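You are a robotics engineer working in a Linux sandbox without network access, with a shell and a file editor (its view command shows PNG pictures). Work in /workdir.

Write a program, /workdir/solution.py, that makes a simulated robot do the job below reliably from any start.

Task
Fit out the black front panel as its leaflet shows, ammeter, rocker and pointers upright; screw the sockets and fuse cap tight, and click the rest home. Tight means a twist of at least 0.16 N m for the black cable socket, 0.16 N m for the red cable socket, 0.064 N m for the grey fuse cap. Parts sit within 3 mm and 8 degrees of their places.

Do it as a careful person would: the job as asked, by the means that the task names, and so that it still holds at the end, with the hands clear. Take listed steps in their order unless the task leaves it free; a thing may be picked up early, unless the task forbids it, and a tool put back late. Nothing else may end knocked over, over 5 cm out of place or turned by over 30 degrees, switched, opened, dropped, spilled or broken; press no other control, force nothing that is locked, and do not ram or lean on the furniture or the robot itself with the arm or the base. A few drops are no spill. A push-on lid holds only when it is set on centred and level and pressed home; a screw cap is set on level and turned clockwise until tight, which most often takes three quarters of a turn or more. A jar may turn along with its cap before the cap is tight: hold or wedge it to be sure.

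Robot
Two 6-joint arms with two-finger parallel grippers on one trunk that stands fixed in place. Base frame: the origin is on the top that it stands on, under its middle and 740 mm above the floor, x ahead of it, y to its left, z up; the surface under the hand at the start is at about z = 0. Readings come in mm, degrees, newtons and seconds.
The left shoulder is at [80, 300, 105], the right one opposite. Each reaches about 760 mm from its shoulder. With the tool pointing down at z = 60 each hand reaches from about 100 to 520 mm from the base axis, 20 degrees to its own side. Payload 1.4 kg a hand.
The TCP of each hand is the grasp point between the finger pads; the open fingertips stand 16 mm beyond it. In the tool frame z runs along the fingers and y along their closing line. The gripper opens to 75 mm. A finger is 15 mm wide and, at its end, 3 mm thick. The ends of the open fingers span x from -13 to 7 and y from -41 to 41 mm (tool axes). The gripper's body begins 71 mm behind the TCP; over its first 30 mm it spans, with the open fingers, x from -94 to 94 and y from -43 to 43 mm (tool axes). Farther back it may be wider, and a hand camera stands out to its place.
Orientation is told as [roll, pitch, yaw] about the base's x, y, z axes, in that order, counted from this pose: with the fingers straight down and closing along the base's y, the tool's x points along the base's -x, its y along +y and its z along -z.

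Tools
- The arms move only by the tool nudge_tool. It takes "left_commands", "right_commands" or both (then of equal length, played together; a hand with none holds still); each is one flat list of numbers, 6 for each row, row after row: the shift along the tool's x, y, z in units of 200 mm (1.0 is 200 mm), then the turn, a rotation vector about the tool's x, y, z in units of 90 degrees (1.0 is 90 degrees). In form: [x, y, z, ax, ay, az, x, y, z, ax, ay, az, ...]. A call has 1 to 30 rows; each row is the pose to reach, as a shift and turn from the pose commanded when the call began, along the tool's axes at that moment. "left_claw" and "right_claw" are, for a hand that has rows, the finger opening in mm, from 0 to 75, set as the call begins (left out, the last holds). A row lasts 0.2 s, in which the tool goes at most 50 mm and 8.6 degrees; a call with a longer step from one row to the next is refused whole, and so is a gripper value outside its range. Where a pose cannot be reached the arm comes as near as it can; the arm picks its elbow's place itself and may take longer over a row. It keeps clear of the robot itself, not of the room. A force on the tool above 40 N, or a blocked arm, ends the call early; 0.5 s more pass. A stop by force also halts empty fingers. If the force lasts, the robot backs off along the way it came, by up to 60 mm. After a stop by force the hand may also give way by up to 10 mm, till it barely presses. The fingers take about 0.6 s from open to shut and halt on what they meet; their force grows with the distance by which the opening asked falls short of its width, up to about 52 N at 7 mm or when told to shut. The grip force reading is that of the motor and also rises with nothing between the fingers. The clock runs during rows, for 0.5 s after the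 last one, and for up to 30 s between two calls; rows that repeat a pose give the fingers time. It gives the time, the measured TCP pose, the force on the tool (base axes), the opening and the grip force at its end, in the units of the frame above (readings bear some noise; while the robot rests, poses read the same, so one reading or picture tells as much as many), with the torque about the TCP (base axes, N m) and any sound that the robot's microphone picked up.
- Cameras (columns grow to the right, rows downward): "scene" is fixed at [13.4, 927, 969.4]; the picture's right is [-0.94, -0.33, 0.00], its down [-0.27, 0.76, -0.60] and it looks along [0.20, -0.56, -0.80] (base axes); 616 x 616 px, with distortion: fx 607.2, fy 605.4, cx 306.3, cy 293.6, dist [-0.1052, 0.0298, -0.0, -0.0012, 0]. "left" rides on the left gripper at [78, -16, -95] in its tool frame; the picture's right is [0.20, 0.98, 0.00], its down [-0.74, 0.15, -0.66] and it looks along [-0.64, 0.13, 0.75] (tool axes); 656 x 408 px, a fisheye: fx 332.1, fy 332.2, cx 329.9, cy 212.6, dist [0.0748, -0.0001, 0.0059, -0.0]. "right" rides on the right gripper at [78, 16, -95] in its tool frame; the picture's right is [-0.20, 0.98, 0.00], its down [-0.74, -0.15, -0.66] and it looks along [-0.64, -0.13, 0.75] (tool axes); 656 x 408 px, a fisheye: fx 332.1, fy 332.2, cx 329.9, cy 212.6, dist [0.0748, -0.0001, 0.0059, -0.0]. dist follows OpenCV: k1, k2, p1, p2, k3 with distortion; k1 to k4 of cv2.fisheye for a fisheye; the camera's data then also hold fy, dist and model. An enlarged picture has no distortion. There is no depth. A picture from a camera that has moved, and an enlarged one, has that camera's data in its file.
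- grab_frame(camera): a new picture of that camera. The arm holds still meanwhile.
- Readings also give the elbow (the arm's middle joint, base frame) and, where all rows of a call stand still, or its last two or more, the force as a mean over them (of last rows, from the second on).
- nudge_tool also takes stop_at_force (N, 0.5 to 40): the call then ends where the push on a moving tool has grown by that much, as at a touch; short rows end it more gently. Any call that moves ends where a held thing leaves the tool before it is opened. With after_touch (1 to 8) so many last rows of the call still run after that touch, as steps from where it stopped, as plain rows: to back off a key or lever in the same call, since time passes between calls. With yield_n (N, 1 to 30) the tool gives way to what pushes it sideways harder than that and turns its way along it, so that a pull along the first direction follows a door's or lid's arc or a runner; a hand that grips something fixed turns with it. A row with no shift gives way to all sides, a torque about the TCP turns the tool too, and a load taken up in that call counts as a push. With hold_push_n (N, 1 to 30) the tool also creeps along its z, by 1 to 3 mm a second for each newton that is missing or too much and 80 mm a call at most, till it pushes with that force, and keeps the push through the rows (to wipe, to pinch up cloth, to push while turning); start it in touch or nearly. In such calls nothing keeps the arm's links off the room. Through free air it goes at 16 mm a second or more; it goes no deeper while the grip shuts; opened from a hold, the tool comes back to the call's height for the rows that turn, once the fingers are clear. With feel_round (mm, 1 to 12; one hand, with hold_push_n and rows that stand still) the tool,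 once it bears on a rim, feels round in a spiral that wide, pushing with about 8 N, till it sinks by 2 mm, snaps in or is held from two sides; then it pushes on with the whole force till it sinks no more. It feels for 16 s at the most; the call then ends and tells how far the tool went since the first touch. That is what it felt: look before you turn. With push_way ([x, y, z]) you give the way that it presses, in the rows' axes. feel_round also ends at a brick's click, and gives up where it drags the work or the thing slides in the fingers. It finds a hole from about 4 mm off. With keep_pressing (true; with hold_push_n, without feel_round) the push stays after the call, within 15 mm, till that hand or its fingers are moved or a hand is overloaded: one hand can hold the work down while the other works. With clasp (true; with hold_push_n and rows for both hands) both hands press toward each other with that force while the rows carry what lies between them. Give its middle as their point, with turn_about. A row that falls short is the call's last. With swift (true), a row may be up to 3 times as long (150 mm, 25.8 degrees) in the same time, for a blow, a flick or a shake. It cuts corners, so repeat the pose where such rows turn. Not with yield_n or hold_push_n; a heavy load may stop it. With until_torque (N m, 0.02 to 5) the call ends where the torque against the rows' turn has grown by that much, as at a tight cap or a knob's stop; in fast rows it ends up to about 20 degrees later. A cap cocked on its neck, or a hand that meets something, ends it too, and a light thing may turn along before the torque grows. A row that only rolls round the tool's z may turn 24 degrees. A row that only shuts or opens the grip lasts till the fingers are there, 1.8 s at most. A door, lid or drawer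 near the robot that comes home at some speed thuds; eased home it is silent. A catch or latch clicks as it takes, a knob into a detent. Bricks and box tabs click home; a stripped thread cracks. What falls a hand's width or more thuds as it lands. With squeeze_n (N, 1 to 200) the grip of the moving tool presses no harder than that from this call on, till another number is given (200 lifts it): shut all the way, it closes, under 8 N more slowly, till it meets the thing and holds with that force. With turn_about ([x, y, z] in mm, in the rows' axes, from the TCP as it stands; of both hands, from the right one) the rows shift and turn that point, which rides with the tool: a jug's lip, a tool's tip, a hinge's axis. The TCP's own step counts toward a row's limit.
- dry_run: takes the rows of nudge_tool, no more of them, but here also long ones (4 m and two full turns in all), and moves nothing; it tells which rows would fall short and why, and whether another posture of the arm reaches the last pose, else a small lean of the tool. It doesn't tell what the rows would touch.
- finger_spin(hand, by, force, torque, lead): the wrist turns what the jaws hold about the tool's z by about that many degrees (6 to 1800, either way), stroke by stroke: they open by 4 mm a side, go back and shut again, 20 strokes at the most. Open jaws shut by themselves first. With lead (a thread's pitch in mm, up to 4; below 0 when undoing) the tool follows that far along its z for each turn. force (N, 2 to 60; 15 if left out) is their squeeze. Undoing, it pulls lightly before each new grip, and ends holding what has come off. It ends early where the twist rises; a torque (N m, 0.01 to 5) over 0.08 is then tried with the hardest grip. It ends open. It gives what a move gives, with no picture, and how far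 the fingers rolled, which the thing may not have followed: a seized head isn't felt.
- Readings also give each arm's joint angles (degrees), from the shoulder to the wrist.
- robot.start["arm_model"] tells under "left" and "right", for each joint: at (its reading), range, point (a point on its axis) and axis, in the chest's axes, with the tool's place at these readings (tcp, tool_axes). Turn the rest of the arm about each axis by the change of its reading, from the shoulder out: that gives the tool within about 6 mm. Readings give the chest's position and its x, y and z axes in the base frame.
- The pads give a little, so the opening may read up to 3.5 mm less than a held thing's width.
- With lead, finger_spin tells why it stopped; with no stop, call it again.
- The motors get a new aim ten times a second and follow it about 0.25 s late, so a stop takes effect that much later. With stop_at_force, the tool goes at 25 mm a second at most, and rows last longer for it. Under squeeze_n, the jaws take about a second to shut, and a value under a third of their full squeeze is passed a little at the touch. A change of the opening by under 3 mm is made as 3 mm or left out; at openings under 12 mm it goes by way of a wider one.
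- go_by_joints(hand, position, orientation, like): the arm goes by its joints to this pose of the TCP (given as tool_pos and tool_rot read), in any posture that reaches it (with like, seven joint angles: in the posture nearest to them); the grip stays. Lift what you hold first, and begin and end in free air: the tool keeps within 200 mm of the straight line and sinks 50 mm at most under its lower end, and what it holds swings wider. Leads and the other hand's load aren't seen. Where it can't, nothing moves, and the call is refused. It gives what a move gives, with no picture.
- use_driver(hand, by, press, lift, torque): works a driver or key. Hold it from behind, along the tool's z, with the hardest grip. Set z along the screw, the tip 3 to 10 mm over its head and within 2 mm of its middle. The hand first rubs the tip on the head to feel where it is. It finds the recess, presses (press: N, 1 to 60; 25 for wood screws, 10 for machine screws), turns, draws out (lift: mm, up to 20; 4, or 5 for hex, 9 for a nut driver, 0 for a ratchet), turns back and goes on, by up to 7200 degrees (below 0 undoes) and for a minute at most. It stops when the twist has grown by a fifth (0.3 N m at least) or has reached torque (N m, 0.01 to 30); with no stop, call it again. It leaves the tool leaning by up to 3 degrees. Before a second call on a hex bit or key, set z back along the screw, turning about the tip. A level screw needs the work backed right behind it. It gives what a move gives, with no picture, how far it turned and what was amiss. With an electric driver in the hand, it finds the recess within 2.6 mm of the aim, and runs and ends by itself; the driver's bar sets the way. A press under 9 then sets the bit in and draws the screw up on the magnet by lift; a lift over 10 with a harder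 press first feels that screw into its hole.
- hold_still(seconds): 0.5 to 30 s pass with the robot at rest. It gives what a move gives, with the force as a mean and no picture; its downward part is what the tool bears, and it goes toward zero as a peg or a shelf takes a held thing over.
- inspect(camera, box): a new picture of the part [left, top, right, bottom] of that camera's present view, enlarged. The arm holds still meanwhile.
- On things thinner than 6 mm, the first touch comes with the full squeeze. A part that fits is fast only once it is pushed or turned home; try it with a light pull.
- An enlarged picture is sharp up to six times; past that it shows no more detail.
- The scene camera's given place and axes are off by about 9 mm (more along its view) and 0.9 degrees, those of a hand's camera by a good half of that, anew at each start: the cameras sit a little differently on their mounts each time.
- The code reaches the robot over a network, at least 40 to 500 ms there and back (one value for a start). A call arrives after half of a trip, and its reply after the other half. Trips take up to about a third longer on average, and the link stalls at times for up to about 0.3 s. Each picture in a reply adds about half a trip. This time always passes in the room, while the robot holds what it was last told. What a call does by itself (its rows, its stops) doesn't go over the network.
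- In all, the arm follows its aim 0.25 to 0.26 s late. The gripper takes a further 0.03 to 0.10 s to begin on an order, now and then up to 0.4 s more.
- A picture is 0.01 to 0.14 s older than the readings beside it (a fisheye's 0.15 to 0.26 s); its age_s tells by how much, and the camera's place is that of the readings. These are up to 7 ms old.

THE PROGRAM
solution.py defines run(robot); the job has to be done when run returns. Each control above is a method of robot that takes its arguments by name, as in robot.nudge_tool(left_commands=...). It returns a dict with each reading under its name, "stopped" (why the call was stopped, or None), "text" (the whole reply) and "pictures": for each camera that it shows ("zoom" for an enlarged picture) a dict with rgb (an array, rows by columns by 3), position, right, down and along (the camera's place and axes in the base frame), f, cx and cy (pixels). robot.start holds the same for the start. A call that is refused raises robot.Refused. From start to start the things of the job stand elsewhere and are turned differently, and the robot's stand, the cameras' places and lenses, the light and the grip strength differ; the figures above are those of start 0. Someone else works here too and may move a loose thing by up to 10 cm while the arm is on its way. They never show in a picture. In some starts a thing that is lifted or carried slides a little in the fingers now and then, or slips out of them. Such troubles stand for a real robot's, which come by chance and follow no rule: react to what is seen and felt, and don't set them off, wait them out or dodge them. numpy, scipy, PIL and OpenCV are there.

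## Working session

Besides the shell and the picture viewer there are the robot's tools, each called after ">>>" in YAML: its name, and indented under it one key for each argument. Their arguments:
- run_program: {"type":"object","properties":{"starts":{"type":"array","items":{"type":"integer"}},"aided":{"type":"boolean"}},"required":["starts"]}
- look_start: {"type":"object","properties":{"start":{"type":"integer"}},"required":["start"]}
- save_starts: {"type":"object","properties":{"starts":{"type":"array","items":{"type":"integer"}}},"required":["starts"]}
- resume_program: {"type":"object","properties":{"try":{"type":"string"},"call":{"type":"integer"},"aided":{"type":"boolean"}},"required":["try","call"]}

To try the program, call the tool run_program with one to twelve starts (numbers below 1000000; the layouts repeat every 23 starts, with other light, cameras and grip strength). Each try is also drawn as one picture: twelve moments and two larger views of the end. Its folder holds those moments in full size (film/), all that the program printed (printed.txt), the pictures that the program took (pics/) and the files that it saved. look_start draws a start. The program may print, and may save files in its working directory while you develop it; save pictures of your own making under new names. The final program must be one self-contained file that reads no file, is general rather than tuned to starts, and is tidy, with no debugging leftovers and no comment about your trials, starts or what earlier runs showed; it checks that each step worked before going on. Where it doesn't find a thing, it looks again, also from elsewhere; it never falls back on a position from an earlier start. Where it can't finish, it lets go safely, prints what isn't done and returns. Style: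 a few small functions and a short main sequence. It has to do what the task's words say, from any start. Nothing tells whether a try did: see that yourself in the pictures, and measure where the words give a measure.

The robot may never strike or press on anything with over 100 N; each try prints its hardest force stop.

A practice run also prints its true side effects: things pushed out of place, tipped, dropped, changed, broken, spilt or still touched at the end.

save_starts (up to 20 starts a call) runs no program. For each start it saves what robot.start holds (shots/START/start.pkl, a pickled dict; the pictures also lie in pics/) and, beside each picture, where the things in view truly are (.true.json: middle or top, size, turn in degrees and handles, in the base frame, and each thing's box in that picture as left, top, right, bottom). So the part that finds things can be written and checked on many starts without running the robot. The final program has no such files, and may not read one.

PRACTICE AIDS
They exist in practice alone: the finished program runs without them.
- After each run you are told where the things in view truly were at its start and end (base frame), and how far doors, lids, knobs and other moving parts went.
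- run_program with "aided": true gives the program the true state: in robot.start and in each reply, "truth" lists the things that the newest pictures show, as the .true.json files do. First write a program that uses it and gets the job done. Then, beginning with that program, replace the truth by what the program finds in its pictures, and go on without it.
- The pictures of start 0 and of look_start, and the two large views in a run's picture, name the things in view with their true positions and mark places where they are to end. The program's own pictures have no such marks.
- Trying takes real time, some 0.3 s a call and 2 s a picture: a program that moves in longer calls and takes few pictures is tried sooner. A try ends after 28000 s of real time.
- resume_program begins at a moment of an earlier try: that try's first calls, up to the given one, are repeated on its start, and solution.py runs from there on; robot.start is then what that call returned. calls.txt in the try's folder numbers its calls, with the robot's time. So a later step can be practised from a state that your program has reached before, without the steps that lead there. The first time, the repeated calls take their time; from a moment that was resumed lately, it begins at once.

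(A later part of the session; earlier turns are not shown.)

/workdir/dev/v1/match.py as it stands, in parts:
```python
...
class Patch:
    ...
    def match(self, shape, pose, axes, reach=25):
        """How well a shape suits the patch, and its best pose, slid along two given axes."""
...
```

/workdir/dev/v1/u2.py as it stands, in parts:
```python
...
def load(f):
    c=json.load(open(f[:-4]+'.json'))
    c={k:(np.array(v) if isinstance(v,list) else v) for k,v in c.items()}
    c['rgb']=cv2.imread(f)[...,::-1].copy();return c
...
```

```bash
cd /workdir/dev; cat plan.py job.py
```

```text
# ---------------------------------------------------------------- choosing grasps

PAD = 12.0  # the point of the pads that takes a part lies this far beyond the TCP


def skin(*solids, step):
    """Points all over the faces of convex solids."""
    points = [weights @ solid[face] for solid in solids for face in ConvexHull(solid).simplices
              for n in [int(np.ptp(solid[face], axis=0).max() / step) + 1]
              for weights in [np.array([(i, j, n - i - j) for i in range(n + 1)
                                        for j in range(n + 1 - i)]) / n]]
    points = np.vstack(points)
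    return points[np.unique((points / step * 1.5).round(), axis=0, return_index=True)[1]]


FINGER_SKIN = np.vstack([FINGERS[1].corners] + [
    skin(points, step=step) for (_, points), step in zip(FINGERS[1].solids, (3, 6, 9, 12))])
BODY_SKIN = skin(block(112, 92, -135, -68, -42), block(36, 40, -118, -72, 78, -17),
                 block(60, 30, -130, -95, 35, -17), step=14)
WRIST_SKIN = skin(block(150, 76, -40, 92, 40), step=25)


def hand_points(T, q, opening):
    finger = FINGER_SKIN + (0, opening / 2, 0)
    hand = apply(T, np.vstack([finger, finger * (1, -1, 1), BODY_SKIN]))
    return np.vstack([hand, apply(links(q)[3], WRIST_SKIN)])


class Relief:
    """The heights of all that stands on the table, save one part, tightly and with room to spare."""

    CORNER = np.array([-200, -300])

    def __init__(self, bench, part):
        self.offsets = bench.arm.errors[:6]
        things = [(FIXTURE, bench.panel), (STAND, np.eye(4))]
        things += [(p.shape, bench.seat(p)) for p in PARTS if p not in bench.loose]
        things += [(p.shape, pose) for p, pose in bench.places.items() if p is not part]
        solids = [apply(pose, points) for shape, pose in things for _, points in shape.solids]
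        x, y = np.indices((1100, 1300)) + self.CORNER[:, None, None]
        ahead, across = (row[0] * x + row[1] * y + row[3] for row in inv(bench.panel)[:2])
        leaflets = np.where(abs(across) < 235, ahead - 135, 0)
        if part in bench.places:  # the other job's leaflet may stand anywhere beside or behind it
            near_x, near_y, _ = part.middle(bench.places[part])
            foot = np.where(y < near_y - 35, 478, max(478, near_x + 25))
            leaflets = np.maximum(leaflets, np.where(y < 130, x - foot, 0))
        heights = np.float32(np.clip(1.95 * leaflets, 0, 270))
        self.tight = cv2.dilate(self.add(heights, solids), np.ones((3, 3)))
        clutter = [lathe((40, 0), (40, 18)) + place for place in bench.things]
        self.roomy = cv2.dilate(self.add(heights, clutter), np.ones((13, 13)))

    def add(self, heights, solids):
        drawn = np.zeros_like(heights)
        for points in sorted(solids, key=lambda points: points[:, 2].max()):
            outline = cv2.convexHull(np.int32(points[:, 1::-1] - self.CORNER[::-1] + 0.5))
            cv2.fillConvexPoly(drawn, outline, points[:, 2].max())
        return np.maximum(heights, drawn, out=heights)

    def cost(self, T, opening):
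        """How awkward a tool pose is; infinite where the hand cannot be."""
        q = joints_for(T)
        slack = slack_of(q - self.offsets)
        if slack < 2.5 or q[2] < 15:
            return np.inf
        points = hand_points(T, q, opening)
        cells = tuple(np.clip(points[:, :2] - self.CORNER + 0.5, 0, 1099).astype(int).T)
        gaps = points[:, 2] - self.tight[cells]
        if gaps.min() < 0.5:
            return np.inf
        crowded = np.mean(points[:, 2] < self.roomy[cells] + 3)
        near_foot = max(85 - norm(points[points[:, 2] < 190, :2] - FOOT[:2], axis=1).min(), 0)
        return 30 * crowded ** 0.5 + near_foot / 3 + 15 / slack + 30 / q[2]


@dataclass(eq=False)
class Grasp:
    tool: np.ndarray     # the tool's pose on the table
    held: np.ndarray     # the part's pose in the tool, once the fingers have squared it
    opening: float
    cost: float


def hover(T):
    return shift(z=20) @ T @ shift(z=-25)


def tipped(angle, tilt):
    """A tilt that lifts the side that lies in the direction of an angle."""
    return turn(z=angle) @ turn(y=-tilt) @ turn(z=-angle)


class Plan:
    """The ways to take one part and bring it home, among all that stands on the table."""

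    def __init__(self, bench, part):
        self.arm, self.part, self.seat = bench.arm, part, bench.seat(part)
        self.relief, self.known = Relief(bench, part), {}

    def grasps(self, pose, most=180, skew=0):
        """The grasps of the part at a pose that lean from its axis by at most so many degrees."""
        part, pad = self.part, apply(pose, (0, 0, self.part.grip))
        skewed = shift(*pad) @ turn(z=skew) @ shift(*-pad) @ pose
        for spin in range(0, 360, 15 if len(part.widths) == 1 else 90):
            for lean in range(-most, most + 1, 5) if abs((pose @ turn(z=spin))[2, 1]) < 0.12 else ():
                held = inv(downward((0, 0, part.grip), spin, lean) @ shift(z=-PAD))
                tool = skewed @ inv(held)
                if tool[2, 2] < -0.64:
                    across = apply(inv(tool) @ pose, part.shape.corners)
                    width = 2 * abs(across[across[:, 2] < 17, 1]).max()
                    cost, opening = min((self.relief.cost(tool, width + spare) + 12 / spare,
                                         min(width + spare, 75)) for spare in (6, 14))
                    if cost < np.inf and width < 71 and self.relief.cost(hover(tool), opening) < np.inf:
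                        cost += 1.5 * abs(skew) + 7 * np.arccos(min(-tool[2, 2], 1))
                        yield Grasp(tool, held, opening, cost)

    def dock(self, held):
        """The cost of the best way to bring the part home in this hold, and its pose there."""
        part, key = self.part, (held[:3, 2 * (not self.part.mark):3].round(2) + 0).tobytes()
            ways = []
            for yaw in range(0, 1 if part.mark else 360, 15):
                pose = self.seat @ turn(z=yaw)
                ways.append((max(self.relief.cost(shift(z=up) @ pose @ inv(held), max(part.widths) + 8)
                                 for up in (1, part.travel + 10)), pose))
            self.known[key] = min(ways, key=lambda way: way[0])

    def dip(self, home, held):
        """The direction, in the part's frame, in which its foot is best tipped up to enter."""
        angles = range(45, 360, 90) if len(self.part.widths) > 1 else range(0, 360, 30)
        rim = shift(z=self.part.travel) @ home
        return min(angles, key=lambda angle: self.relief.cost(
            rim @ tipped(angle, self.part.dip) @ inv(held), max(self.part.widths)))

    def press(self):
        """The pose of the shut fingers on top of the part in its seat."""
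        top = apply(self.seat, (0, 0, self.part.shape.corners[:, 2].max()))
        poses = [downward(top, heading(top - FOOT) + yaw, lean) @ shift(-6 * np.sign(lean), 0, -16)
                 for lean in (5, 10, 15, 20, 25, -10) for yaw in (0, 45, -45, 90, -90)]
        poses.sort(key=lambda T: self.relief.cost(shift(z=20) @ T, 0) + 8 * np.arccos(-T[2, 2]))
        return next((T for T in poses if self.arm.can_reach(T, shift(z=-30) @ T)), poses[0])

    def direct(self, pose):
        """The cost and the grasp of each way to fit the part from this pose, the best first."""
        ways = [(grasp.cost + self.dock(grasp.held)[0], grasp)
                for grasp in self.grasps(pose, self.part.lean)]
        return sorted([way for way in ways if way[0] < np.inf], key=lambda way: way[0])

    def depots(self):
        """Poses for setting the part down in the clearest places, each with the cost still to come."""
        part, room = self.part, cv2.distanceTransform(np.uint8(self.relief.roomy == 0), cv2.DIST_L2, 3)
        spots = [polar(b, r) for b in range(-60, 75, 6) for r in (200, 240, 280, 320, 360)]
        spots = [p for p in spots if 100 < p[0] and 20 < p[1] < 660]
        for _ in range(4):
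            spot = max(spots, key=lambda p: room[tuple((p[:2] - Relief.CORNER).astype(int))])
            spots = [p for p in spots if norm(p - spot) > 70]
            for tilt in part.rests:
                if max(tilt) < 180 and (max(tilt) or part.shape.middle[2] < 0.85 * min(part.widths) + 2):
                    for top in range(0, 360, 30 if part.mark or max(tilt) else 360):
                        yaw = heading(spot - FOOT) + top - heading(turn(*tilt)[:, 2])
                        pose = part.resting(*spot[:2], yaw, tilt)
                        rests = [cost for cost, _ in self.direct(pose)]
                        if max(tilt) and part.lean < 45:
                            rests += [20 + grasp.cost for grasp in self.grasps(pose, 50)]
                        yield min(rests, default=90), pose

    def choose(self, pose):
        """A grasp, and where to set the part down first if that is the better way."""
        ways = [(cost, grasp, None) for cost, grasp in self.direct(pose)]
        for cost, grasp, _ in ways[:6]:
            if cost < 18 and self.arm.can_reach(grasp.tool):
                note("plan direct", cost, len(ways), grasp.opening)
                return grasp, None
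        skews = (0, -20, 20, -40, 40) if len(self.part.widths) > 1 or pose[2, 2] < 0.9 else (0,)
        grasps = sorted((grasp for skew in skews for grasp in self.grasps(pose, 180, skew)),
                        key=lambda grasp: grasp.cost)[:80]
        for rest, depot in self.depots():
            for grasp in grasps:
                tool = depot @ inv(grasp.held)
                if tool[2, 2] < -0.6 and abs(tool[2, 1]) < 0.1:
                    cost = grasp.cost + self.relief.cost(tool, grasp.opening + 6) + 5 * (1 + tool[2, 2])
                    ways.append((cost + rest + 5, grasp, depot))
        tried = set()
        for cost, grasp, depot in sorted(ways, key=lambda way: way[0]):
            if cost < np.inf and grasp not in tried and len(tried) < 25:
                tried.add(grasp)
                if self.arm.can_reach(grasp.tool):
                    note("plan", cost, grasp.cost, len(grasps), len(tried), depot is not None and (depot[:3, 3], depot[2, 2]))
                    return grasp, depot
        return None, None
# ---------------------------------------------------------------- handling the parts


def take(bench, part):
    """Picks a part up; returns its pose in the tool and where to set it down first, if anywhere."""
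    arm = bench.arm
    for looks in range(4):
        grasp, depot = Plan(bench, part).choose(bench.places[part])
        if grasp is None:
            return None, None
        off = six(inv(arm.pose) @ hover(grasp.tool))
        if looks and norm(off[:3]) < 25 and norm(off[3:]) < 20:
            break
        arm.travel(hover(grasp.tool), left_claw=grasp.opening)
        if not bench.measure(part):
            return None, None
    arm.move(grasp.tool @ shift(z=-22), 2.5, left_claw=grasp.opening)
    arm.move(grasp.tool, 1.5)
    note("grasp off", six(inv(grasp.tool) @ arm.pose), "held", six(inv(DOWN) @ grasp.held))
    held = inv(arm.pose) @ grasp.tool @ grasp.held
    arm.grip(0, squeeze_n=40)
    arm.move(shift(z=35) @ arm.pose)
    held = in_hand(bench, part, shift(y=-apply(held, (0, 0, part.grip))[1]) @ held)
    return held, depot


def in_hand(bench, part, held):
    """The part's pose in the tool as the camera shows it, or None if the hand has lost it."""
    arm = bench.arm
    if arm.width < 5:
        return None
    pose = arm.pose @ held
    view = arm.look(part.middle(pose), 60)
    pose, support = fit(view, part.shape, pose, (2, 2, 1, 2, 4, 2), arm.pose, (3, 2, 1.3, 0.8, 0.5, 0.4))
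    note("in hand", six(inv(held) @ inv(arm.pose) @ pose), support)
    show(view, part.shape, pose, part)
    return inv(arm.pose) @ pose


def let_go(arm):
    """Eases any push, opens the fingers and draws them back."""
    arm.slide(arm.pose)
    arm.grip(arm.width + 12)
    arm.move(hover(arm.pose), 8)


def put_down(bench, part, held, depot):
    arm, tool = bench.arm, depot @ inv(held)
    arm.travel(shift(z=20) @ tool)
    arm.move(shift(z=6) @ tool, 2)
    arm.slide(shift(z=-4) @ tool)
    note("down off", six(inv(depot) @ arm.pose @ held))
    bench.places[part] = depot
    let_go(arm)


def bring(bench, part, held):
    """Holds the part over its seat; returns its pose when home and its pose in the tool."""
    arm = bench.arm
    _, home = Plan(bench, part).dock(held)
    arm.travel(shift(z=part.travel + 14) @ home @ inv(held))
    held = in_hand(bench, part, held)
    if held is None:
        return None, None
    view = arm.look()
    view.screens.append((part.shape, arm.pose @ held))
    panel, support = fit(view, PANEL, bench.panel, (2, 2, 2, 0.5, 0.5, 0.5), reaches=(3, 2, 1.5, 1, 0.5, 0.5))
    note("local", apply(inv(bench.panel) @ panel, part.seat) - part.seat, six(inv(bench.panel) @ panel)[3:], support)
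    return panel @ inv(bench.panel) @ home, held


def slip_in(bench, part, home, held):
    """Dips one edge of the part in, draws it to the wall, rights it and lets it sink; returns how deep."""
    arm, rim = bench.arm, shift(z=part.travel) @ home
    angle = Plan(bench, part).dip(home, held)
    way = (rim @ turn(z=angle))[:3, 0] * (-1 if part.cup else 1)
    aside = 3.5 if len(part.widths) > 1 else 2.0

    def at(out, up, tilt):
        return shift(*way * out) @ shift(z=up) @ rim @ tipped(angle, tilt) @ inv(held)

    def where(s): note(s, angle, six(inv(rim) @ arm.pose @ held))
    arm.move(at(aside, 7, part.dip), 1.0)
    where("above")
    arm.slide(at(aside, -7, part.dip))
    where("dipped")
    arm.slide(at(-7, -7, part.dip))
    where("dragged")
    arm.slide(at(-6, -8, 0))
    where("righted")
    arm.slide(at(0, -part.travel - 6, 0))
    where("sunk")
    return (rim - arm.pose @ held)[2, 3]


def press(bench, part):
    arm, tool = bench.arm, Plan(bench, part).press()
    arm.travel(shift(z=22) @ tool, left_claw=0)
    arm.move(shift(z=10) @ tool, 1.5)
    arm.slide(shift(z=-7) @ tool)
    note("touch", six(inv(tool) @ arm.pose))
    arm.follow(line(arm.aim, shift(z=-90) @ tool, 6), True, stop_at_force=24)
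    note("pressed", six(inv(tool) @ arm.pose))
    arm.move(shift(z=30) @ tool, 8)


def screw(bench, part, home, held):
    arm = bench.arm
    for _ in range(3):
        arm.heed(arm.robot.finger_spin(hand="left", by=720, force=25, torque=1.3 * part.twist, lead=2))
        note("spun", six(inv(home) @ arm.pose @ held))
        if arm.reply["stopped"]:
            break
    arm.move(hover(arm.pose), 8)
```

```bash
cd /workdir/dev; cat tail.py e7.py e9.py blob.sh lg.sh ls.sh u2.py mont.py; cat e8.py
```

```text
import pickle, time
np.set_printoptions(precision=2, suppress=True, linewidth=200)
LOG = open('log.txt', 'w'); RECS = []; CALLS = []; T0 = time.time()
def note(*a):
    print(f'[{time.time()-T0:5.0f}]', *[round(float(x), 2) if isinstance(x, (float, np.floating)) else x for x in a], file=LOG, flush=True)
def extra(r): return ' / '.join(l for l in r['text'].split('\n') if l and not l.startswith(('left_', 'right_', 'chest', 'clock', 'left joints allow', 'right joints allow')))
class Spy:
    def __init__(s, robot): s.robot = robot; s.start = robot.start; s.Refused = robot.Refused; s.n = 0
    def __getattr__(s, name):
        def f(**k):
            r = getattr(s.robot, name)(**k); s.n += 1
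            CALLS.append((s.n, name, k, {a: b for a, b in r.items() if a != 'pictures'})); pickle.dump(CALLS, open('calls.pkl', 'wb'))
            o = {a: b for a, b in k.items() if a not in ('left_commands', 'camera', 'hand')}
            if name in ('inspect', 'grab_frame'): note(f'#{s.n}', name)
            elif name == 'dry_run': note(f'#{s.n}', name, r['text'][:150])
            else: note(f'#{s.n}', name[:6], len(k.get('left_commands', [])) // 6, o or '', 't', r['clock'], r['left_tool_pos'], 'F', r['left_ft_force'], 'Tz', r['left_torque'][2], 'w', r['left_width'], r['left_grip_force'], extra(r))
            return r
        return f
_look = Arm.look
def look(self, *a, **k):
    v = _look(self, *a, **k)
    RECS.append(dict(n=self.robot.n, lens={k: x for k, x in v.lens.items() if k != 'rgb'}, camera=v.camera, pose=self.pose, read=self.read, width=self.width, errors=self.errors, tag=getattr(self, 'tag', '')))
    pickle.dump(RECS, open('recs.pkl', 'wb'))
    return v
Arm.look = look
def truths(robot):
    t = robot.start['truth']
    if isinstance(t, dict): t = [x for v in t.values() for x in (v['things'] if isinstance(v, dict) else v)]
    return {x['name']: x for x in t}
SHOWN = [0]
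def show(view, shape, pose, part, more=()):
    im = view.lens['rgb']; u = view.pixels(apply(pose, shape.corners)); c = (u.min(0) + u.max(0)) / 2
    h = max(np.ptp(u, axis=0).max() * 0.85, 30); s = 150 / h
    M = np.array([[s, 0, 150 - s * c[0]], [0, s, 150 - s * c[1]]])
    im = cv2.warpAffine(im, M, (300, 300), flags=cv2.INTER_CUBIC)
    for sh, T in [(shape, pose), *more]:
        for p in view.edges(sh, T)[1]: cv2.circle(im, tuple(np.round((M[:, :2] @ p + M[:, 2]) * 16).astype(int)), 10, (255, 0, 255), -1, cv2.LINE_AA, 4)
    SHOWN[0] += 1
    cv2.imwrite(f"s{RECS[-1]['n']:03d}_{part.name.replace(' ', '')}.png", np.ascontiguousarray(im[..., ::-1]))
def keep(bench, **more):
    ix = PARTS.index
    pickle.dump(dict(panel=bench.panel, errors=bench.arm.errors, sightings=bench.arm.sightings, loose=[ix(p) for p in bench.loose],
                     places={ix(p): T for p, T in bench.places.items()}, clutter=bench.things, guesses=[(a, ix(p), T) for a, p, T in bench.guesses], **more), open(f'state{bench.arm.robot.n:03d}.pkl', 'wb'))
def restore(robot, blob):
    import base64
    d = pickle.loads(base64.b64decode(blob)); arm = Arm.__new__(Arm)
    arm.snaps = 0; arm.robot, arm.errors, arm.sightings = robot, d['errors'], d['sightings']; arm.heed(robot.start)
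    arm.lens = robot.grab_frame(camera='left')['pictures']['left']; arm.mount = inv(arm.read) @ read_camera(arm.lens)
    bench = Bench(arm, d['panel']); bench.loose = [PARTS[i] for i in d['loose']]
    bench.places = {PARTS[i]: T for i, T in d['places'].items()}; bench.things = d['clutter']; bench.more = d; arm.snaps = 0
    bench.guesses = [(a, PARTS[i], T) for a, i, T in d.get('guesses', [])]
    return bench
def job(bench, parts):
    arm = bench.arm
    for part in parts:
        note('=====', part.name); keep(bench)
        for _ in range(5):
            if not bench.find(part): held = None; break
            held, depot = take(bench, part)
            if held is None: continue
            if depot is not None: put_down(bench, part, held, depot); held = None; continue
            home, held = bring(bench, part, held)
            if held is not None: break
        if held is None: continue
        keep(bench, home=home, held=held); snaps = arm.snaps
        for _ in range(3):
            if slip_in(bench, part, home, held) > 4: break
            arm.look(part.middle(arm.pose @ held), 50)
            arm.move(shift(z=part.travel + 10) @ home @ inv(held)); held = in_hand(bench, part, held)
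        keep(bench, home=home, held=held)
        if part.twist: screw(bench, part, home, held)
        else: let_go(arm)
        def seen():
            view = arm.look(part.middle(home), 50)
            pose, sup = fit(view, part.shape, home, (1, 1, 5, 2, 2, 3), reaches=(4, 3, 2, 1, .5, .4)); note('seen', six(inv(home) @ pose), sup); show(view, part.shape, pose, part)
        seen(); bench.places.pop(part, None)
        if not part.twist and arm.snaps == snaps: press(bench, part); seen()
        bench.loose.remove(part)
def run(robot):
    robot = Spy(robot); arm = Arm(robot)
    panel = find_panel(arm); note('PANEL', six(panel), arm.errors)
    bench = Bench(arm, panel); bench.survey(); keep(bench)
    job(bench, PARTS)
    arm.travel(gaze(panel[:3, 3], 230, 15), left_claw=75); arm.look(); arm.look(panel[:3, 3], 130)
def run(robot):
    robot = Spy(robot); bench = restore(robot, BLOB); arm = bench.arm
    spot = np.array([250., 30, 0]); yaw = heading(spot - FOOT)
    print('places', [(p.name, p.middle(T).round()) for p, T in bench.places.items()])
    def probe(yaw, tilt, roll, opening):
        T = shift(*spot) @ turn(z=yaw) @ turn(y=-tilt) @ turn(x=roll) @ DOWN
        q = joints_for(T)
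        if slack_of(q) < 2: return print('skip', yaw, tilt, q)
        pts = hand_points(T, q, opening); i = pts[:, 2].argmin(); T = shift(z=-pts[i, 2]) @ T
        arm.travel(shift(z=35) @ T, left_claw=opening); arm.move(shift(z=22) @ T, 2)
        arm.follow(line(arm.aim, shift(z=-25) @ T, 2), stop_at_force=5)
        P = arm.pose; pts = hand_points(P, joints_for(P), opening); i = pts[:, 2].argmin(); r = arm.reply
        print(f'tilt {np.degrees(np.arcsin(-P[2,0])):5.1f} roll {np.degrees(np.arcsin(P[2,1])):5.1f} open {opening} tcp z {P[2,3]:5.1f} model low {pts[i,2]:5.1f} at', apply(inv(P), pts[i]).round(), r['left_ft_force'], bool(r['stopped']))
    for tilt in (0, 20, 30, 35, 40, 46, 55): probe(yaw, tilt, 0, 24)
    for tilt in (-20, -28, -33, -38, -45, -55): probe(yaw + 90, tilt, 0, 24)
    for tilt in (-33, -45): probe(yaw + 90, tilt, 0, 60)
    for roll in (25, 40, 55): probe(yaw, 10, roll, 24)
#!/bin/bash
echo "BLOB = '$(base64 -w0 /workdir/runs/$1/state$2.pkl)'" > /workdir/dev/blob.py
#!/bin/bash
# lg.sh run from-pattern [to-pattern]
sed -n "/$2/,${3:-\$}p" /workdir/runs/$1/log.txt | grep -v "grab_frame\|inspect" | sed -E "s/np.float64//g; s/(\.[0-9])[0-9]{5,}/\1/g; s/nudge_ //; s/'//g; s/left_//g; s/stops so far: [0-9]+, the hardest at [0-9]+ N//; s/, push_way: \[[^]]*\]//; s/ +/ /g; s/, / /g; s/^\[ *[0-9]+\] //" | cut -c1-${W:-250}
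#!/bin/bash
# condensed log: run from [to]
W=600 /workdir/dev/lg.sh "$@" | python3 -c "
import sys,re
n='';out=[]
for l in sys.stdin:
    l=l.strip()
    if l.startswith('#'):
        n=l.split()[0];m=re.search(r' w [\d.]+ [\d.]+ (.+)',l)
        if m: out.append(n+'!'+re.sub(r'; the commanded pose is now the measured one|\(left hand\)|stopped in ','',m.group(1))[:${X:-110}])
        elif 'dry_run' in l and 'every row' not in l: out.append('dry!')
        continue
    if l.startswith(('guess','plan direct','local','above','dipped','dragged','righted','grasp off')) and not ${A:-0}: continue
    l=re.sub(r'(\d\.\d)\d(?=[ \]])',r'\1',l) if '[' in l and not l.startswith(('measure','in hand','seen','at')) else l
    if l.startswith('measure'): l=re.sub(r'[()\[\]]','',l.split('[',1)[1])[:${M:-32}]
    if l.startswith('at '): l=re.sub(r'(\d+)\.\d+(?=[ \]].*low)',r'\1',l).replace('tilt','t').replace('yaw','y')
    if l.startswith('====='): out.append('\n'+n+' '+l)
    else: out.append(l.replace('[ ','[').replace(' ]',']'))
print(' | '.join(out))"
import pickle,json,glob,sys,time
for f in ('geo','kin','vis','models'): exec(open(f'/workdir/dev/{f}.py').read())
np.set_printoptions(precision=2,suppress=True,linewidth=170)
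def campose(c):
    T=np.eye(4);T[:3,:3]=Rotation.from_matrix(np.array([c['right'],c['down'],c['along']]).T).as_matrix();T[:3,3]=c['position'];return T
def toolpose(r):
    T=shift(*r['left_tool_pos']);T[:3,:3]=Rotation.from_euler('xyz',r['left_tool_rot'],degrees=True).as_matrix()@np.diag([-1.,1,-1]);return T
def load(f):
    c=json.load(open(f[:-4]+'.json'))
    c={k:(np.array(v) if isinstance(v,list) else v) for k,v in c.items()}
    c['rgb']=cv2.imread(f)[...,::-1].copy();return c
def save(f,im): cv2.imwrite(f,np.ascontiguousarray(im[...,::-1]))
def draw(view,items,s=2,box=None,im=None):
    im=view.lens['rgb'] if im is None else im;o=np.zeros(2)
    if box is not None: im=im[max(box[1],0):box[3],max(box[0],0):box[2]];o=np.maximum(box[:2],0)
    im=cv2.resize(im,None,fx=s,fy=s,interpolation=cv2.INTER_CUBIC)
    for sh,T in items:
        for u in view.edges(sh,T)[1]: cv2.circle(im,tuple(np.round(((u-o+.5)*s-.5)*16).astype(int)),12,(255,0,255),-1,cv2.LINE_AA,4)
    return im
def tile(ims,cols):
    H=max(i.shape[0] for i in ims);W=max(i.shape[1] for i in ims);o=[]
    for i in ims:
        c=np.zeros((H,W,3),np.uint8);c[:i.shape[0],:i.shape[1]]=i;o.append(c)
    while len(o)%cols:o.append(o[0]*0)
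    return np.vstack([np.hstack(o[k:k+cols]) for k in range(0,len(o),cols)])

from scipy.spatial import cKDTree
def fit_params(build,x0,sig,reaches=(2,1,.6,.4,.3),step=.02,verbose=True):
    """build(x)-> list of (view,shape,pose)"""
    x0=np.array(x0,float);x=x0.copy();sig=np.array(sig,float)
    for reach in reaches:
        data=[]
        for v,sh,T in build(x):
            m=match_edges(v,sh,T,reach);p,n,aim,w,spread=m
            u=v.pixels(apply(T,p));data.append((u+n*(aim-(u*n).sum(1))[:,None],n,w,spread))
        def res(x):
            o=[]
            for (v,sh,T),(m,n,w,spread) in zip(build(x),data):
                _,u,a,_=v.edges(sh,T)
                f=lambda n:np.c_[n[:,0]**2-n[:,1]**2,2*n[:,0]*n[:,1]]*15
                _,i=cKDTree(np.c_[u,f(a)]).query(np.c_[m,f(n)]);o.append(((m-u[i])*a[i]).sum(1)*np.sign((a[i]*n).sum(1))/spread)
            return np.concatenate(o)
        w=np.concatenate([d[2] for d in data]);e=res(x)
        J=np.array([np.clip((res(x+step*d)-e)/step,-60,60) for d in np.eye(len(x))]).T;dx=np.zeros(len(x));Pm=np.diag(3/sig**2)
        for _ in range(8):
            t=w/(1+(e+J@dx)**2);dx=-np.linalg.solve((J.T*t)@J+Pm,(J.T*t)@e+Pm@(x-x0))
        x+=dx
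    if verbose: print('support',np.mean(w*(abs(e+J@dx)<2)).round(2),'sd',np.sqrt(np.diag(inv((J.T*t)@J+Pm))))
    return x
for f in ('parts','match','arm','panel','bench','plan'): exec(open(f'/workdir/dev/{f}.py').read())
def note(*a): print(*a)
def views_of(run,final=True,only=None):
    """Views of a run, with the last calibration."""
    recs=pickle.load(open(f'/workdir/runs/{run}/recs.pkl','rb'))
    files=[f for f in sorted(glob.glob(f'/workdir/runs/{run}/pics/*.png')) if not f.split('/')[-1].startswith('000')]
    files=files[-len(recs):]
    V=[];E=np.r_[recs[-1]['errors'],-2,0,0][:19]
    for r,f in zip(recs,files):
        if only is not None and r['n'] not in only: continue
        lens=dict(r['lens'],rgb=cv2.imread(f)[...,::-1].copy())
        cam,pose=r['camera'],r['pose']
        if final:
            M=inv(pose)@cam@inv(motion(r['errors'][10:16]));pose=true_tool(r['read'],E);cam=pose@M@motion(E[10:16])
        v=View(lens,cam,[(FINGERS[s],pose@shift(y=s*r['width']/2)) for s in FINGERS]);v.tag=r['tag'];v.n=r['n'];v.pose=pose;v.file=f;v.width=r['width'];V.append(v)
    return V
def rect(v,P,z,xr,yr,s=2):
    xs=np.arange(xr[1],xr[0],-1/s);ys=np.arange(yr[1],yr[0],-1/s)
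    c=apply(P,np.stack(np.meshgrid(xs,ys,[z],indexing='ij'),-1).reshape(-1,3))
    u=v.pixels(c).reshape(len(xs),-1,2).astype(np.float32)
    im=cv2.remap(v.lens['rgb'],u[...,0],u[...,1],cv2.INTER_CUBIC)
    for x in range(-1000,1000,50):
        i=int((xr[1]-x)*s);j=int((yr[1]-x)*s)
        if 0<=i<im.shape[0]: im[i,::4]=(255,0,255);cv2.putText(im,str(x),(0,i),0,.35,(255,255,0))
        if 0<=j<im.shape[1]: im[::4,j]=(255,0,255);cv2.putText(im,str(x),(j,10),0,.35,(255,255,0))
    return im
NAMES=dict(zip([p.name for p in PARTS],['ammeter','mains rocker','green lamp lens','yellow lamp lens','black cable socket','red cable socket','panel fuse','grey fuse cap','red pointer knob','blue pointer knob']))
LAY=pickle.load(open('/workdir/tmp/layouts.pkl','rb'))
def cover(V,P):
    for v in V: v.cover(FIXTURE,P);v.cover(STAND,np.eye(4))
    return V
import sys,cv2,numpy as np
# mont.py out cols scale files...
out,cols,sc=sys.argv[1],int(sys.argv[2]),float(sys.argv[3]);fs=sys.argv[4:]
ims=[cv2.imread(f) for f in fs]
H=max(i.shape[0] for i in ims);W=max(i.shape[1] for i in ims)
o=[]
for f,i in zip(fs,ims):
    c=np.zeros((H,W,3),np.uint8);c[:i.shape[0],:i.shape[1]]=i
    c=cv2.resize(c,None,fx=sc,fy=sc,interpolation=cv2.INTER_AREA if sc<1 else cv2.INTER_CUBIC)
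    cv2.putText(c,f.split('/')[-1][:-4][:28],(4,14),0,.5,(255,0,255),1,cv2.LINE_AA);o.append(c)
while len(o)%cols:o.append(o[0]*0)
cv2.imwrite(out,np.vstack([np.hstack(o[k:k+cols]) for k in range(0,len(o),cols)]))
def run(robot):
    robot = Spy(robot); bench = restore(robot, BLOB); arm = bench.arm; part = PARTS[0]
    home = bench.seat(part); top = apply(home, (0, 0, 34.6))
    tool = downward(top, heading(home[:, 0]), 0) @ shift(z=-16)
    def where(s): note(s, six(inv(tool) @ arm.pose))
    arm.move(shift(z=10) @ tool, 1.5, left_claw=0, squeeze_n=10); where('over')
    arm.move(shift(z=-2) @ tool); where('touch')
    for f in (6, 10, 14, 18, 22, 26, 30, 30):
        arm.stay(8, hold_push_n=f); where('at')
        if 'click' in arm.reply['text']: print(arm.reply['text']); break
    arm.move(shift(z=40) @ tool, 3)
    view = arm.look(part.middle(home), 50)
    pose, sup = fit(view, part.shape, home, (1, 1, 5, 2, 2, 3)); note('seen', six(inv(home) @ pose), sup); show(view, part.shape, pose, part)
```

>>> resume_program:
  try: "019_start6"
  call: 31

```text
start 6: the program ran to its end; ended at 219 s after 66 calls; force stops 0; side effects: none; picture: runs/020_start6/film.png
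truly, at the start (base frame, mm): panel fuse middle [423.0, 182.0, 19.0], turned 101.0 degrees; ammeter middle [413.0, 582.0, 18.0], turned -57.0 degrees; mains rocker middle [460.0, 133.0, 12.0], turned 96.0 degrees; green lamp lens middle [170.0, 205.0, 8.0], turned 74.0 degrees; yellow lamp lens middle [327.0, 118.0, 8.0], turned -8.0 degrees; black cable socket middle [273.0, 544.0, 17.0], turned 150.0 degrees; red cable socket middle [295.0, 191.0, 17.0], turned -76.0 degrees; grey fuse cap middle [396.0, 657.0, 10.0], turned 169.0 degrees; red pointer knob middle [442.0, 662.0, 11.0], turned -91.0 degrees; blue pointer knob middle [172.0, 365.0, 11.0], turned -169.0 degrees; red scrap tray middle [350.0, -390.0, 15.0], turned -90.0 degrees; red guard knob middle [270.0, -285.0, 9.0], turned 180.0 degrees; clear roller guard middle [265.0, -165.0, 6.0], turned -90.0 degrees; drive leaflet middle [629.0, -175.0, 133.0], turned -90.0 degrees; yellow roller knob middle [390.0, -5.0, 9.0], turned 180.0 degrees; worn drive roller middle [460.0, -5.0, 6.0], turned -90.0 degrees
truly, at the end (base frame, mm): panel fuse middle [423.0, 182.0, 19.0], turned 101.0 degrees; ammeter middle [413.0, 582.0, 18.0], turned -57.0 degrees; mains rocker middle [460.0, 133.0, 12.0], turned 96.0 degrees; green lamp lens middle [170.0, 205.0, 8.0], turned 74.0 degrees; yellow lamp lens middle [332.0, 137.0, 8.0], turned 77.0 degrees; black cable socket middle [273.0, 544.0, 17.0], turned 150.0 degrees; red cable socket middle [295.0, 191.0, 17.0], turned -76.0 degrees; grey fuse cap middle [396.0, 657.0, 10.0], turned 169.0 degrees; red pointer knob middle [442.0, 662.0, 11.0], turned -91.0 degrees; blue pointer knob middle [172.0, 365.0, 11.0], turned -169.0 degrees; new drive roller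 middle [299.0, -6.0, 6.0], turned -64.0 degrees; yellow roller knob middle [390.0, -5.0, 9.0], turned 180.0 degrees; red scrap tray middle [350.0, -390.0, 15.0], turned -90.0 degrees; red guard knob middle [270.0, -285.0, 9.0], turned 180.0 degrees; clear roller guard middle [265.0, -165.0, 6.0], turned -90.0 degrees; worn drive roller middle [460.0, -5.0, 6.0], turned -90.0 degrees
places [('blue knob', array([158., 369.,  11.])), ('black socket', array([256., 549.,  16.])), ('ammeter', array([396., 589.,  17.])), ('green lens', array([158., 205.,   8.])), ('rocker', array([450., 141.,  12.])), ('fuse cap', array([377., 663.,  10.])), ('yellow lens', array([317., 123.,   8.])), ('red socket', array([284., 195.,  16.])), ('red knob', array([425., 672.,  11.])), ('fuse', array([412., 189.,  19.]))]
tilt   0.3 roll  -0.0 open 24 tcp z  19.3 model low   3.3 at [ 7. 15. 16.] [0.1, 0.2, -0.4] True
tilt  20.4 roll  -0.1 open 24 tcp z  20.7 model low   3.3 at [ 7. 15. 16.] [0.3, 0.5, 0.8] True
tilt  30.4 roll   0.0 open 24 tcp z  20.9 model low   3.5 at [  7. -15.  16.] [0.0, -1.2, 0.2] True
tilt  35.0 roll   0.1 open 24 tcp z  20.7 model low   3.6 at [  7. -15.  16.] [-0.3, 1.5, 0.5] True
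tilt  39.8 roll  -0.1 open 24 tcp z  20.4 model low   3.6 at [ 7. 15. 16.] [0.9, -0.2, 0.4] True
tilt  46.1 roll  -0.0 open 24 tcp z  19.6 model low   0.3 at [ 96.   3. -72.] [-2.0, 0.3, 0.4] True
tilt  55.1 roll   0.1 open 24 tcp z  24.2 model low -13.4 at [ 96. -37. -72.] [-0.4, -1.4, 0.3] True
tilt -20.2 roll   0.3 open 24 tcp z  21.2 model low   4.6 at [ -5. -15.  16.] [-1.2, 1.0, 0.2] True
tilt -28.5 roll   0.3 open 24 tcp z  21.3 model low   5.0 at [ -4. -15.  16.] [3.5, -1.8, -0.5] True
tilt -33.1 roll   0.4 open 24 tcp z  23.5 model low   7.6 at [ -5. -15.  16.] [2.5, -1.8, 0.4] True
tilt -38.7 roll   0.0 open 24 tcp z  20.9 model low   5.6 at [ -4. -15.  16.] [2.7, -1.5, -0.3] True
tilt -45.0 roll  -0.1 open 24 tcp z  31.6 model low   8.2 at [-93.  37. -60.] [-1.0, -0.3, -0.8] True
tilt -55.4 roll   0.3 open 24 tcp z  50.1 model low   7.5 at [-93. -37. -60.] [-0.2, -0.9, 0.2] True
tilt -33.7 roll   0.1 open 60 tcp z  33.7 model low  17.8 at [ -5. -33.  16.] [-0.9, 0.8, -0.8] True
tilt -45.2 roll   0.0 open 60 tcp z  32.2 model low   8.4 at [-93. -55. -60.] [0.0, -0.7, 0.6] True
tilt   9.7 roll  24.9 open 24 tcp z  25.5 model low   3.7 at [  7. -15.  16.] [-1.2, 0.2, 0.2] True
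tilt   9.7 roll  39.7 open 24 tcp z  26.2 model low   3.4 at [  7. -15.  16.] [0.1, -1.4, 1.1] True
tilt  10.1 roll  53.9 open 24 tcp z  25.6 model low   3.2 at [  7. -15.  16.] [-0.4, 0.1, 0.7] True
```

```bash
cd /workdir; W=330 dev/lg.sh 020_start6 '#1 ' | head -40; python3 -c "
import pickle
C=pickle.load(open('runs/020_start6/calls.pkl','rb'))
for c in C[3:5]: print(c[3]['text'])"
```

```text
#2 15 {claw: 24} t 74.7 [252.5 14.5 51.3] F [1.7 -3.7 1.3] Tz 0.02 w 23.9 0.1 
#3 2 t 75.8 [251.6 14.9 38.8] F [-0.9 0.1 0.3] Tz 0.03 w 23.9 0.1 
#4 2 t 77.0 [252.5 15.6 35.2] F [-0.4 2.0 0.0] Tz 0.0 w 23.9 0.1 
#5 2 t 78.1 [254.7 14.0 36.9] F [1.9 -1.1 0.5] Tz 0.01 w 23.9 0.1 
#6 23 {stop_at_force: 5} t 81.7 [254.9 12.3 19.4] F [0.1 0.2 -0.4] Tz 0.04 w 23.9 0.1 stopped in row 14 (left hand): the force on the tool changed by as much as was asked; the commanded pose now lies on the rows line as far along as the tool got
#7 11 {claw: 24} t 84.7 [255.7 13.4 61.8] F [-0.1 -0.9 1.4] Tz 0.02 w 23.9 0.0 
#8 2 t 85.8 [253.6 14.0 42.1] F [0.2 -1.3 1.3] Tz 0.01 w 23.9 0.0 
#9 2 t 87.0 [253.4 14.4 42.1] F [0.1 -0.9 -0.1] Tz 0.01 w 23.9 0.0 
#10 2 t 88.2 [253.1 14.3 42.4] F [-0.2 -0.4 0.1] Tz 0.02 w 23.9 0.1 
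#11 23 {stop_at_force: 5} t 91.5 [253.6 12.6 25.8] F [0.3 0.5 0.8] Tz 0.02 w 23.9 0.0 stopped in row 13 (left hand): the force on the tool changed by as much as was asked; the commanded pose now lies on the rows line as far along as the tool got
#12 9 {claw: 24} t 94.1 [253.4 12.5 64.4] F [0.7 0.4 0.5] Tz 0.0 w 23.9 0.0 
#13 2 t 95.2 [251.4 15.7 44.2] F [-0.7 0.7 0.7] Tz 0.01 w 23.9 0.0 
#14 2 t 96.4 [253.3 14.6 44.4] F [-0.6 0.1 -0.7] Tz -0.01 w 23.9 0.1 
#15 2 t 97.6 [253.7 14.4 45.3] F [-1.3 0.3 -1.1] Tz -0.02 w 23.9 0.2 
#16 23 {stop_at_force: 5} t 101.0 [255.3 11.7 28.5] F [0.0 -1.2 0.2] Tz -0.02 w 23.9 0.0 stopped in row 13 (left hand): the force on the tool changed by as much as was asked; the commanded pose now lies on the rows line as far along as the tool got
#17 8 {claw: 24} t 103.4 [253.3 14.9 63.1] F [0.2 0.1 0.8] Tz 0.01 w 23.9 0.0 
#18 2 t 104.5 [253.5 14.6 46.8] F [-0.5 0.3 0.7] Tz 0.04 w 23.9 0.1 
#19 23 {stop_at_force: 5} t 107.6 [253.1 13.6 29.5] F [-0.3 1.5 0.5] Tz -0.04 w 23.9 0.2 stopped in row 11 (left hand): the force on the tool changed by as much as was asked; the commanded pose now lies on the rows line as far along as the tool got
#20 8 {claw: 24} t 110.0 [253.7 13.9 64.9] F [-0.7 -0.1 1.2] Tz 0.04 w 23.9 0.0 
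#21 2 t 111.2 [252.6 15.0 47.0] F [0.6 -0.8 0.6] Tz 0.0 w 23.9 0.1 
#22 23 {stop_at_force: 5} t 114.1 [253.0 14.5 30.4] F [0.9 -0.2 0.4] Tz 0.0 w 23.9 0.1 stopped in row 11 (left hand): the force on the tool changed by as much as was asked; the commanded pose now lies on the rows line as far along as the tool got
#23 8 {claw: 24} t 116.5 [253.2 15.1 69.8] F [-0.8 -1.2 0.6] Tz 0.0 w 23.9 0.1 
#24 2 t 117.7 [251.6 15.3 50.4] F [-0.2 -0.8 1.0] Tz 0.0 w 23.9 0.0 
#25 2 t 118.8 [252.1 16.4 50.0] F [-0.8 0.4 -0.5] Tz -0.01 w 23.9 0.0 
#26 2 t 120.0 [252.8 14.9 52.0] F [-1.1 1.2 -0.7] Tz 0.02 w 23.9 0.0 
#27 24 {stop_at_force: 5} t 123.5 [253.0 13.8 31.0] F [-2.0 0.3 0.4] Tz 0.01 w 23.9 0.1 stopped in row 14 (left hand): the force on the tool changed by as much as was asked; the commanded pose now lies on the rows line as far along as the tool got
#28 9 {claw: 24} t 126.2 [252.4 16.5 88.5] F [0.0 0.7 0.9] Tz 0.03 w 23.9 0.0 
#29 2 t 127.3 [252.3 16.4 71.6] F [1.0 -1.8 -0.3] Tz 0.02 w 23.9 0.0 
#30 23 {stop_at_force: 5} t 132.0 [251.2 16.3 37.5] F [-0.4 -1.4 0.3] Tz 0.03 w 23.9 0.0 stopped in row 19 (left hand): the force on the tool changed by as much as was asked; the commanded pose now lies on the rows line as far along as the tool got
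#31 30 {claw: 24} t 138.8 [256.8 17.1 57.5] F [0.4 -0.1 1.0] Tz -0.04 w 23.9 0.1 
#32 2 t 139.9 [257.0 17.3 43.2] F [-0.3 -0.6 1.1] Tz 0.02 w 23.9 0.1 
#33 24 {stop_at_force: 5} t 143.3 [255.5 18.8 25.4] F [-1.2 1.0 0.2] Tz -0.03 w 23.9 0.0 stopped in row 13 (left hand): the force on the tool changed by as much as was asked; the commanded pose now lies on the rows line as far along as the tool got
#34 8 {claw: 24} t 145.7 [257.6 16.5 56.5] F [2.0 -1.5 0.8] Tz 0.03 w 23.9 0.0 
#35 2 t 146.8 [256.2 19.2 41.1] F [-0.8 0.1 0.5] Tz -0.02 w 23.9 0.1 
#36 23 {stop_at_force: 5} t 150.4 [256.8 19.2 25.2] F [3.5 -1.8 -0.5] Tz 0.03 w 23.9 0.0 stopped in row 14 (left hand): the force on the tool changed by as much as was asked; the commanded pose now lies on the rows line as far along as the tool got
#37 7 {claw: 24} t 152.6 [257.8 19.1 55.4] F [1.7 -1.7 -0.1] Tz 0.02 w 23.9 0.1 
#38 2 t 153.7 [256.6 19.7 40.3] F [2.5 -1.3 -0.5] Tz -0.02 w 23.9 0.0 
#39 23 {stop_at_force: 5} t 156.9 [256.1 20.1 27.2] F [2.5 -1.8 0.4] Tz 0.07 w 23.9 0.1 stopped in row 12 (left hand): the force on the tool changed by as much as was asked; the commanded pose now lies on the rows line as far along as the tool got
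#40 7 {claw: 24} t 159.1 [258.9 19.8 56.2] F [-0.7 0.0 1.2] Tz 0.0 w 23.9 0.1 
#41 2 t 160.3 [256.4 20.6 39.1] F [-0.2 0.5 0.2] Tz 0.02 w 23.9 0.1 
clock: 77.0
left_tool_pos: [252.5, 15.6, 35.2]
left_tool_rot: [-2.7, -2.5, -55.4]
left_ft_force: [-0.4, 2.0, 0.0]
left_torque: [-0.01, 0.01, 0.0]
left_width: 23.9
left_grip_force: 0.1
left_joint angles: [54.7, 25.4, 0.0, 93.6, 58.5, 87.3, -0.7]
left_elbow: [136.9, 190.8, 344.0]
right_tool_pos: [396.2, -296.2, 121.9]
right_tool_rot: [0.3, 1.6, 0.0]
right_ft_force: [0.2, -0.3, 0.9]
right_torque: [0.04, -0.01, -0.03]
right_width: 75.1
right_grip_force: 0.1
right_joint angles: [0.4, 25.9, 0.0, 73.7, 82.0, 89.7, 0.4]
right_elbow: [194.9, -299.2, 342.9]
left joints allow a turn about the tool's z of: [120.0, -120.0]
chest position: [0.1, 0.0, 105.0]
chest axes: [[1.0, 0.0, 0.0], [0.0, 1.0, 0.0], [0.0, 0.0, 1.0]]
clock: 78.1
left_tool_pos: [254.7, 14.0, 36.9]
left_tool_rot: [-2.7, -3.0, -55.1]
left_ft_force: [1.9, -1.1, 0.5]
left_torque: [0.02, -0.04, 0.01]
left_width: 23.9
left_grip_force: 0.1
left_joint angles: [54.5, 25.5, 0.0, 93.1, 58.4, 87.2, -0.6]
left_elbow: [136.9, 191.1, 342.9]
right_tool_pos: [396.2, -296.2, 121.9]
right_tool_rot: [0.3, 1.6, 0.0]
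right_ft_force: [-0.2, 0.3, 0.2]
right_torque: [0.03, 0.01, -0.02]
right_width: 75.1
right_grip_force: 0.0
right_joint angles: [0.4, 25.9, 0.0, 73.7, 82.0, 89.7, 0.4]
right_elbow: [194.9, -299.2, 342.9]
left joints allow a turn about the tool's z of: [120.0, -120.0]
chest position: [0.1, 0.0, 105.0]
chest axes: [[1.0, 0.0, 0.0], [0.0, 1.0, 0.0], [0.0, 0.0, 1.0]]
```

```bash
cd /workdir; python3 - <<'E'
import re,collections
for run in ('019_start6','019_start5','020_start6'):
    L=open(f'runs/{run}/log.txt').read().split('\n'); t0=0; tot=collections.Counter(); cnt=collections.Counter()
    for l in L:
        m=re.match(r'\[ *(\d+)\] (\S+) ?(\S*)',l)
        if not m: continue
        t=int(m[1]); k=m[3] if m[2].startswith('#') else m[2]
        tot[k]+=t-t0; cnt[k]+=1; t0=t
    print(run,t0,[(k,v,cnt[k]) for k,v in tot.most_common(9)])
E
nproc; ps aux --sort=-%cpu | head -5
```

```text
019_start6 1861 [('nudge_', 1036, 355), ('finger', 467, 8), ('inspect', 196, 94), ('grab_frame', 64, 25), ('dry_run', 49, 21), ('plan', 24, 40), ('measure', 11, 41), ('guess', 9, 10), ('panel', 3, 8)]
019_start5 1743 [('nudge_', 830, 284), ('finger', 615, 9), ('inspect', 144, 79), ('grab_frame', 72, 32), ('dry_run', 27, 12), ('plan', 21, 28), ('measure', 16, 36), ('guess', 14, 18), ('=====', 2, 10)]
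020_start6 244 [('nudge_', 161, 65), ('grab_frame', 83, 1)]
2
USER       PID %CPU %MEM    VSZ   RSS TTY      STAT START   TIME COMMAND
root        51  3.9  0.0      0     0 ?        S    15:13   9:01 [kswapd0]
root         1  0.2  0.3  65324 13316 ?        S<Ll 15:13   0:37 /process_api --firecracker-init --addr 0.0.0.0:2024 --max-ws-buffer-size 32768 --block-local-connections --log-vsock-port 5002 --control-vsock-port 5001 --listen-vsock-port 2024 --tcp-readiness-only --auth-required
root      4497  0.1  0.0      0     0 ?        I    18:51   0:01 [kdamond.0]
```

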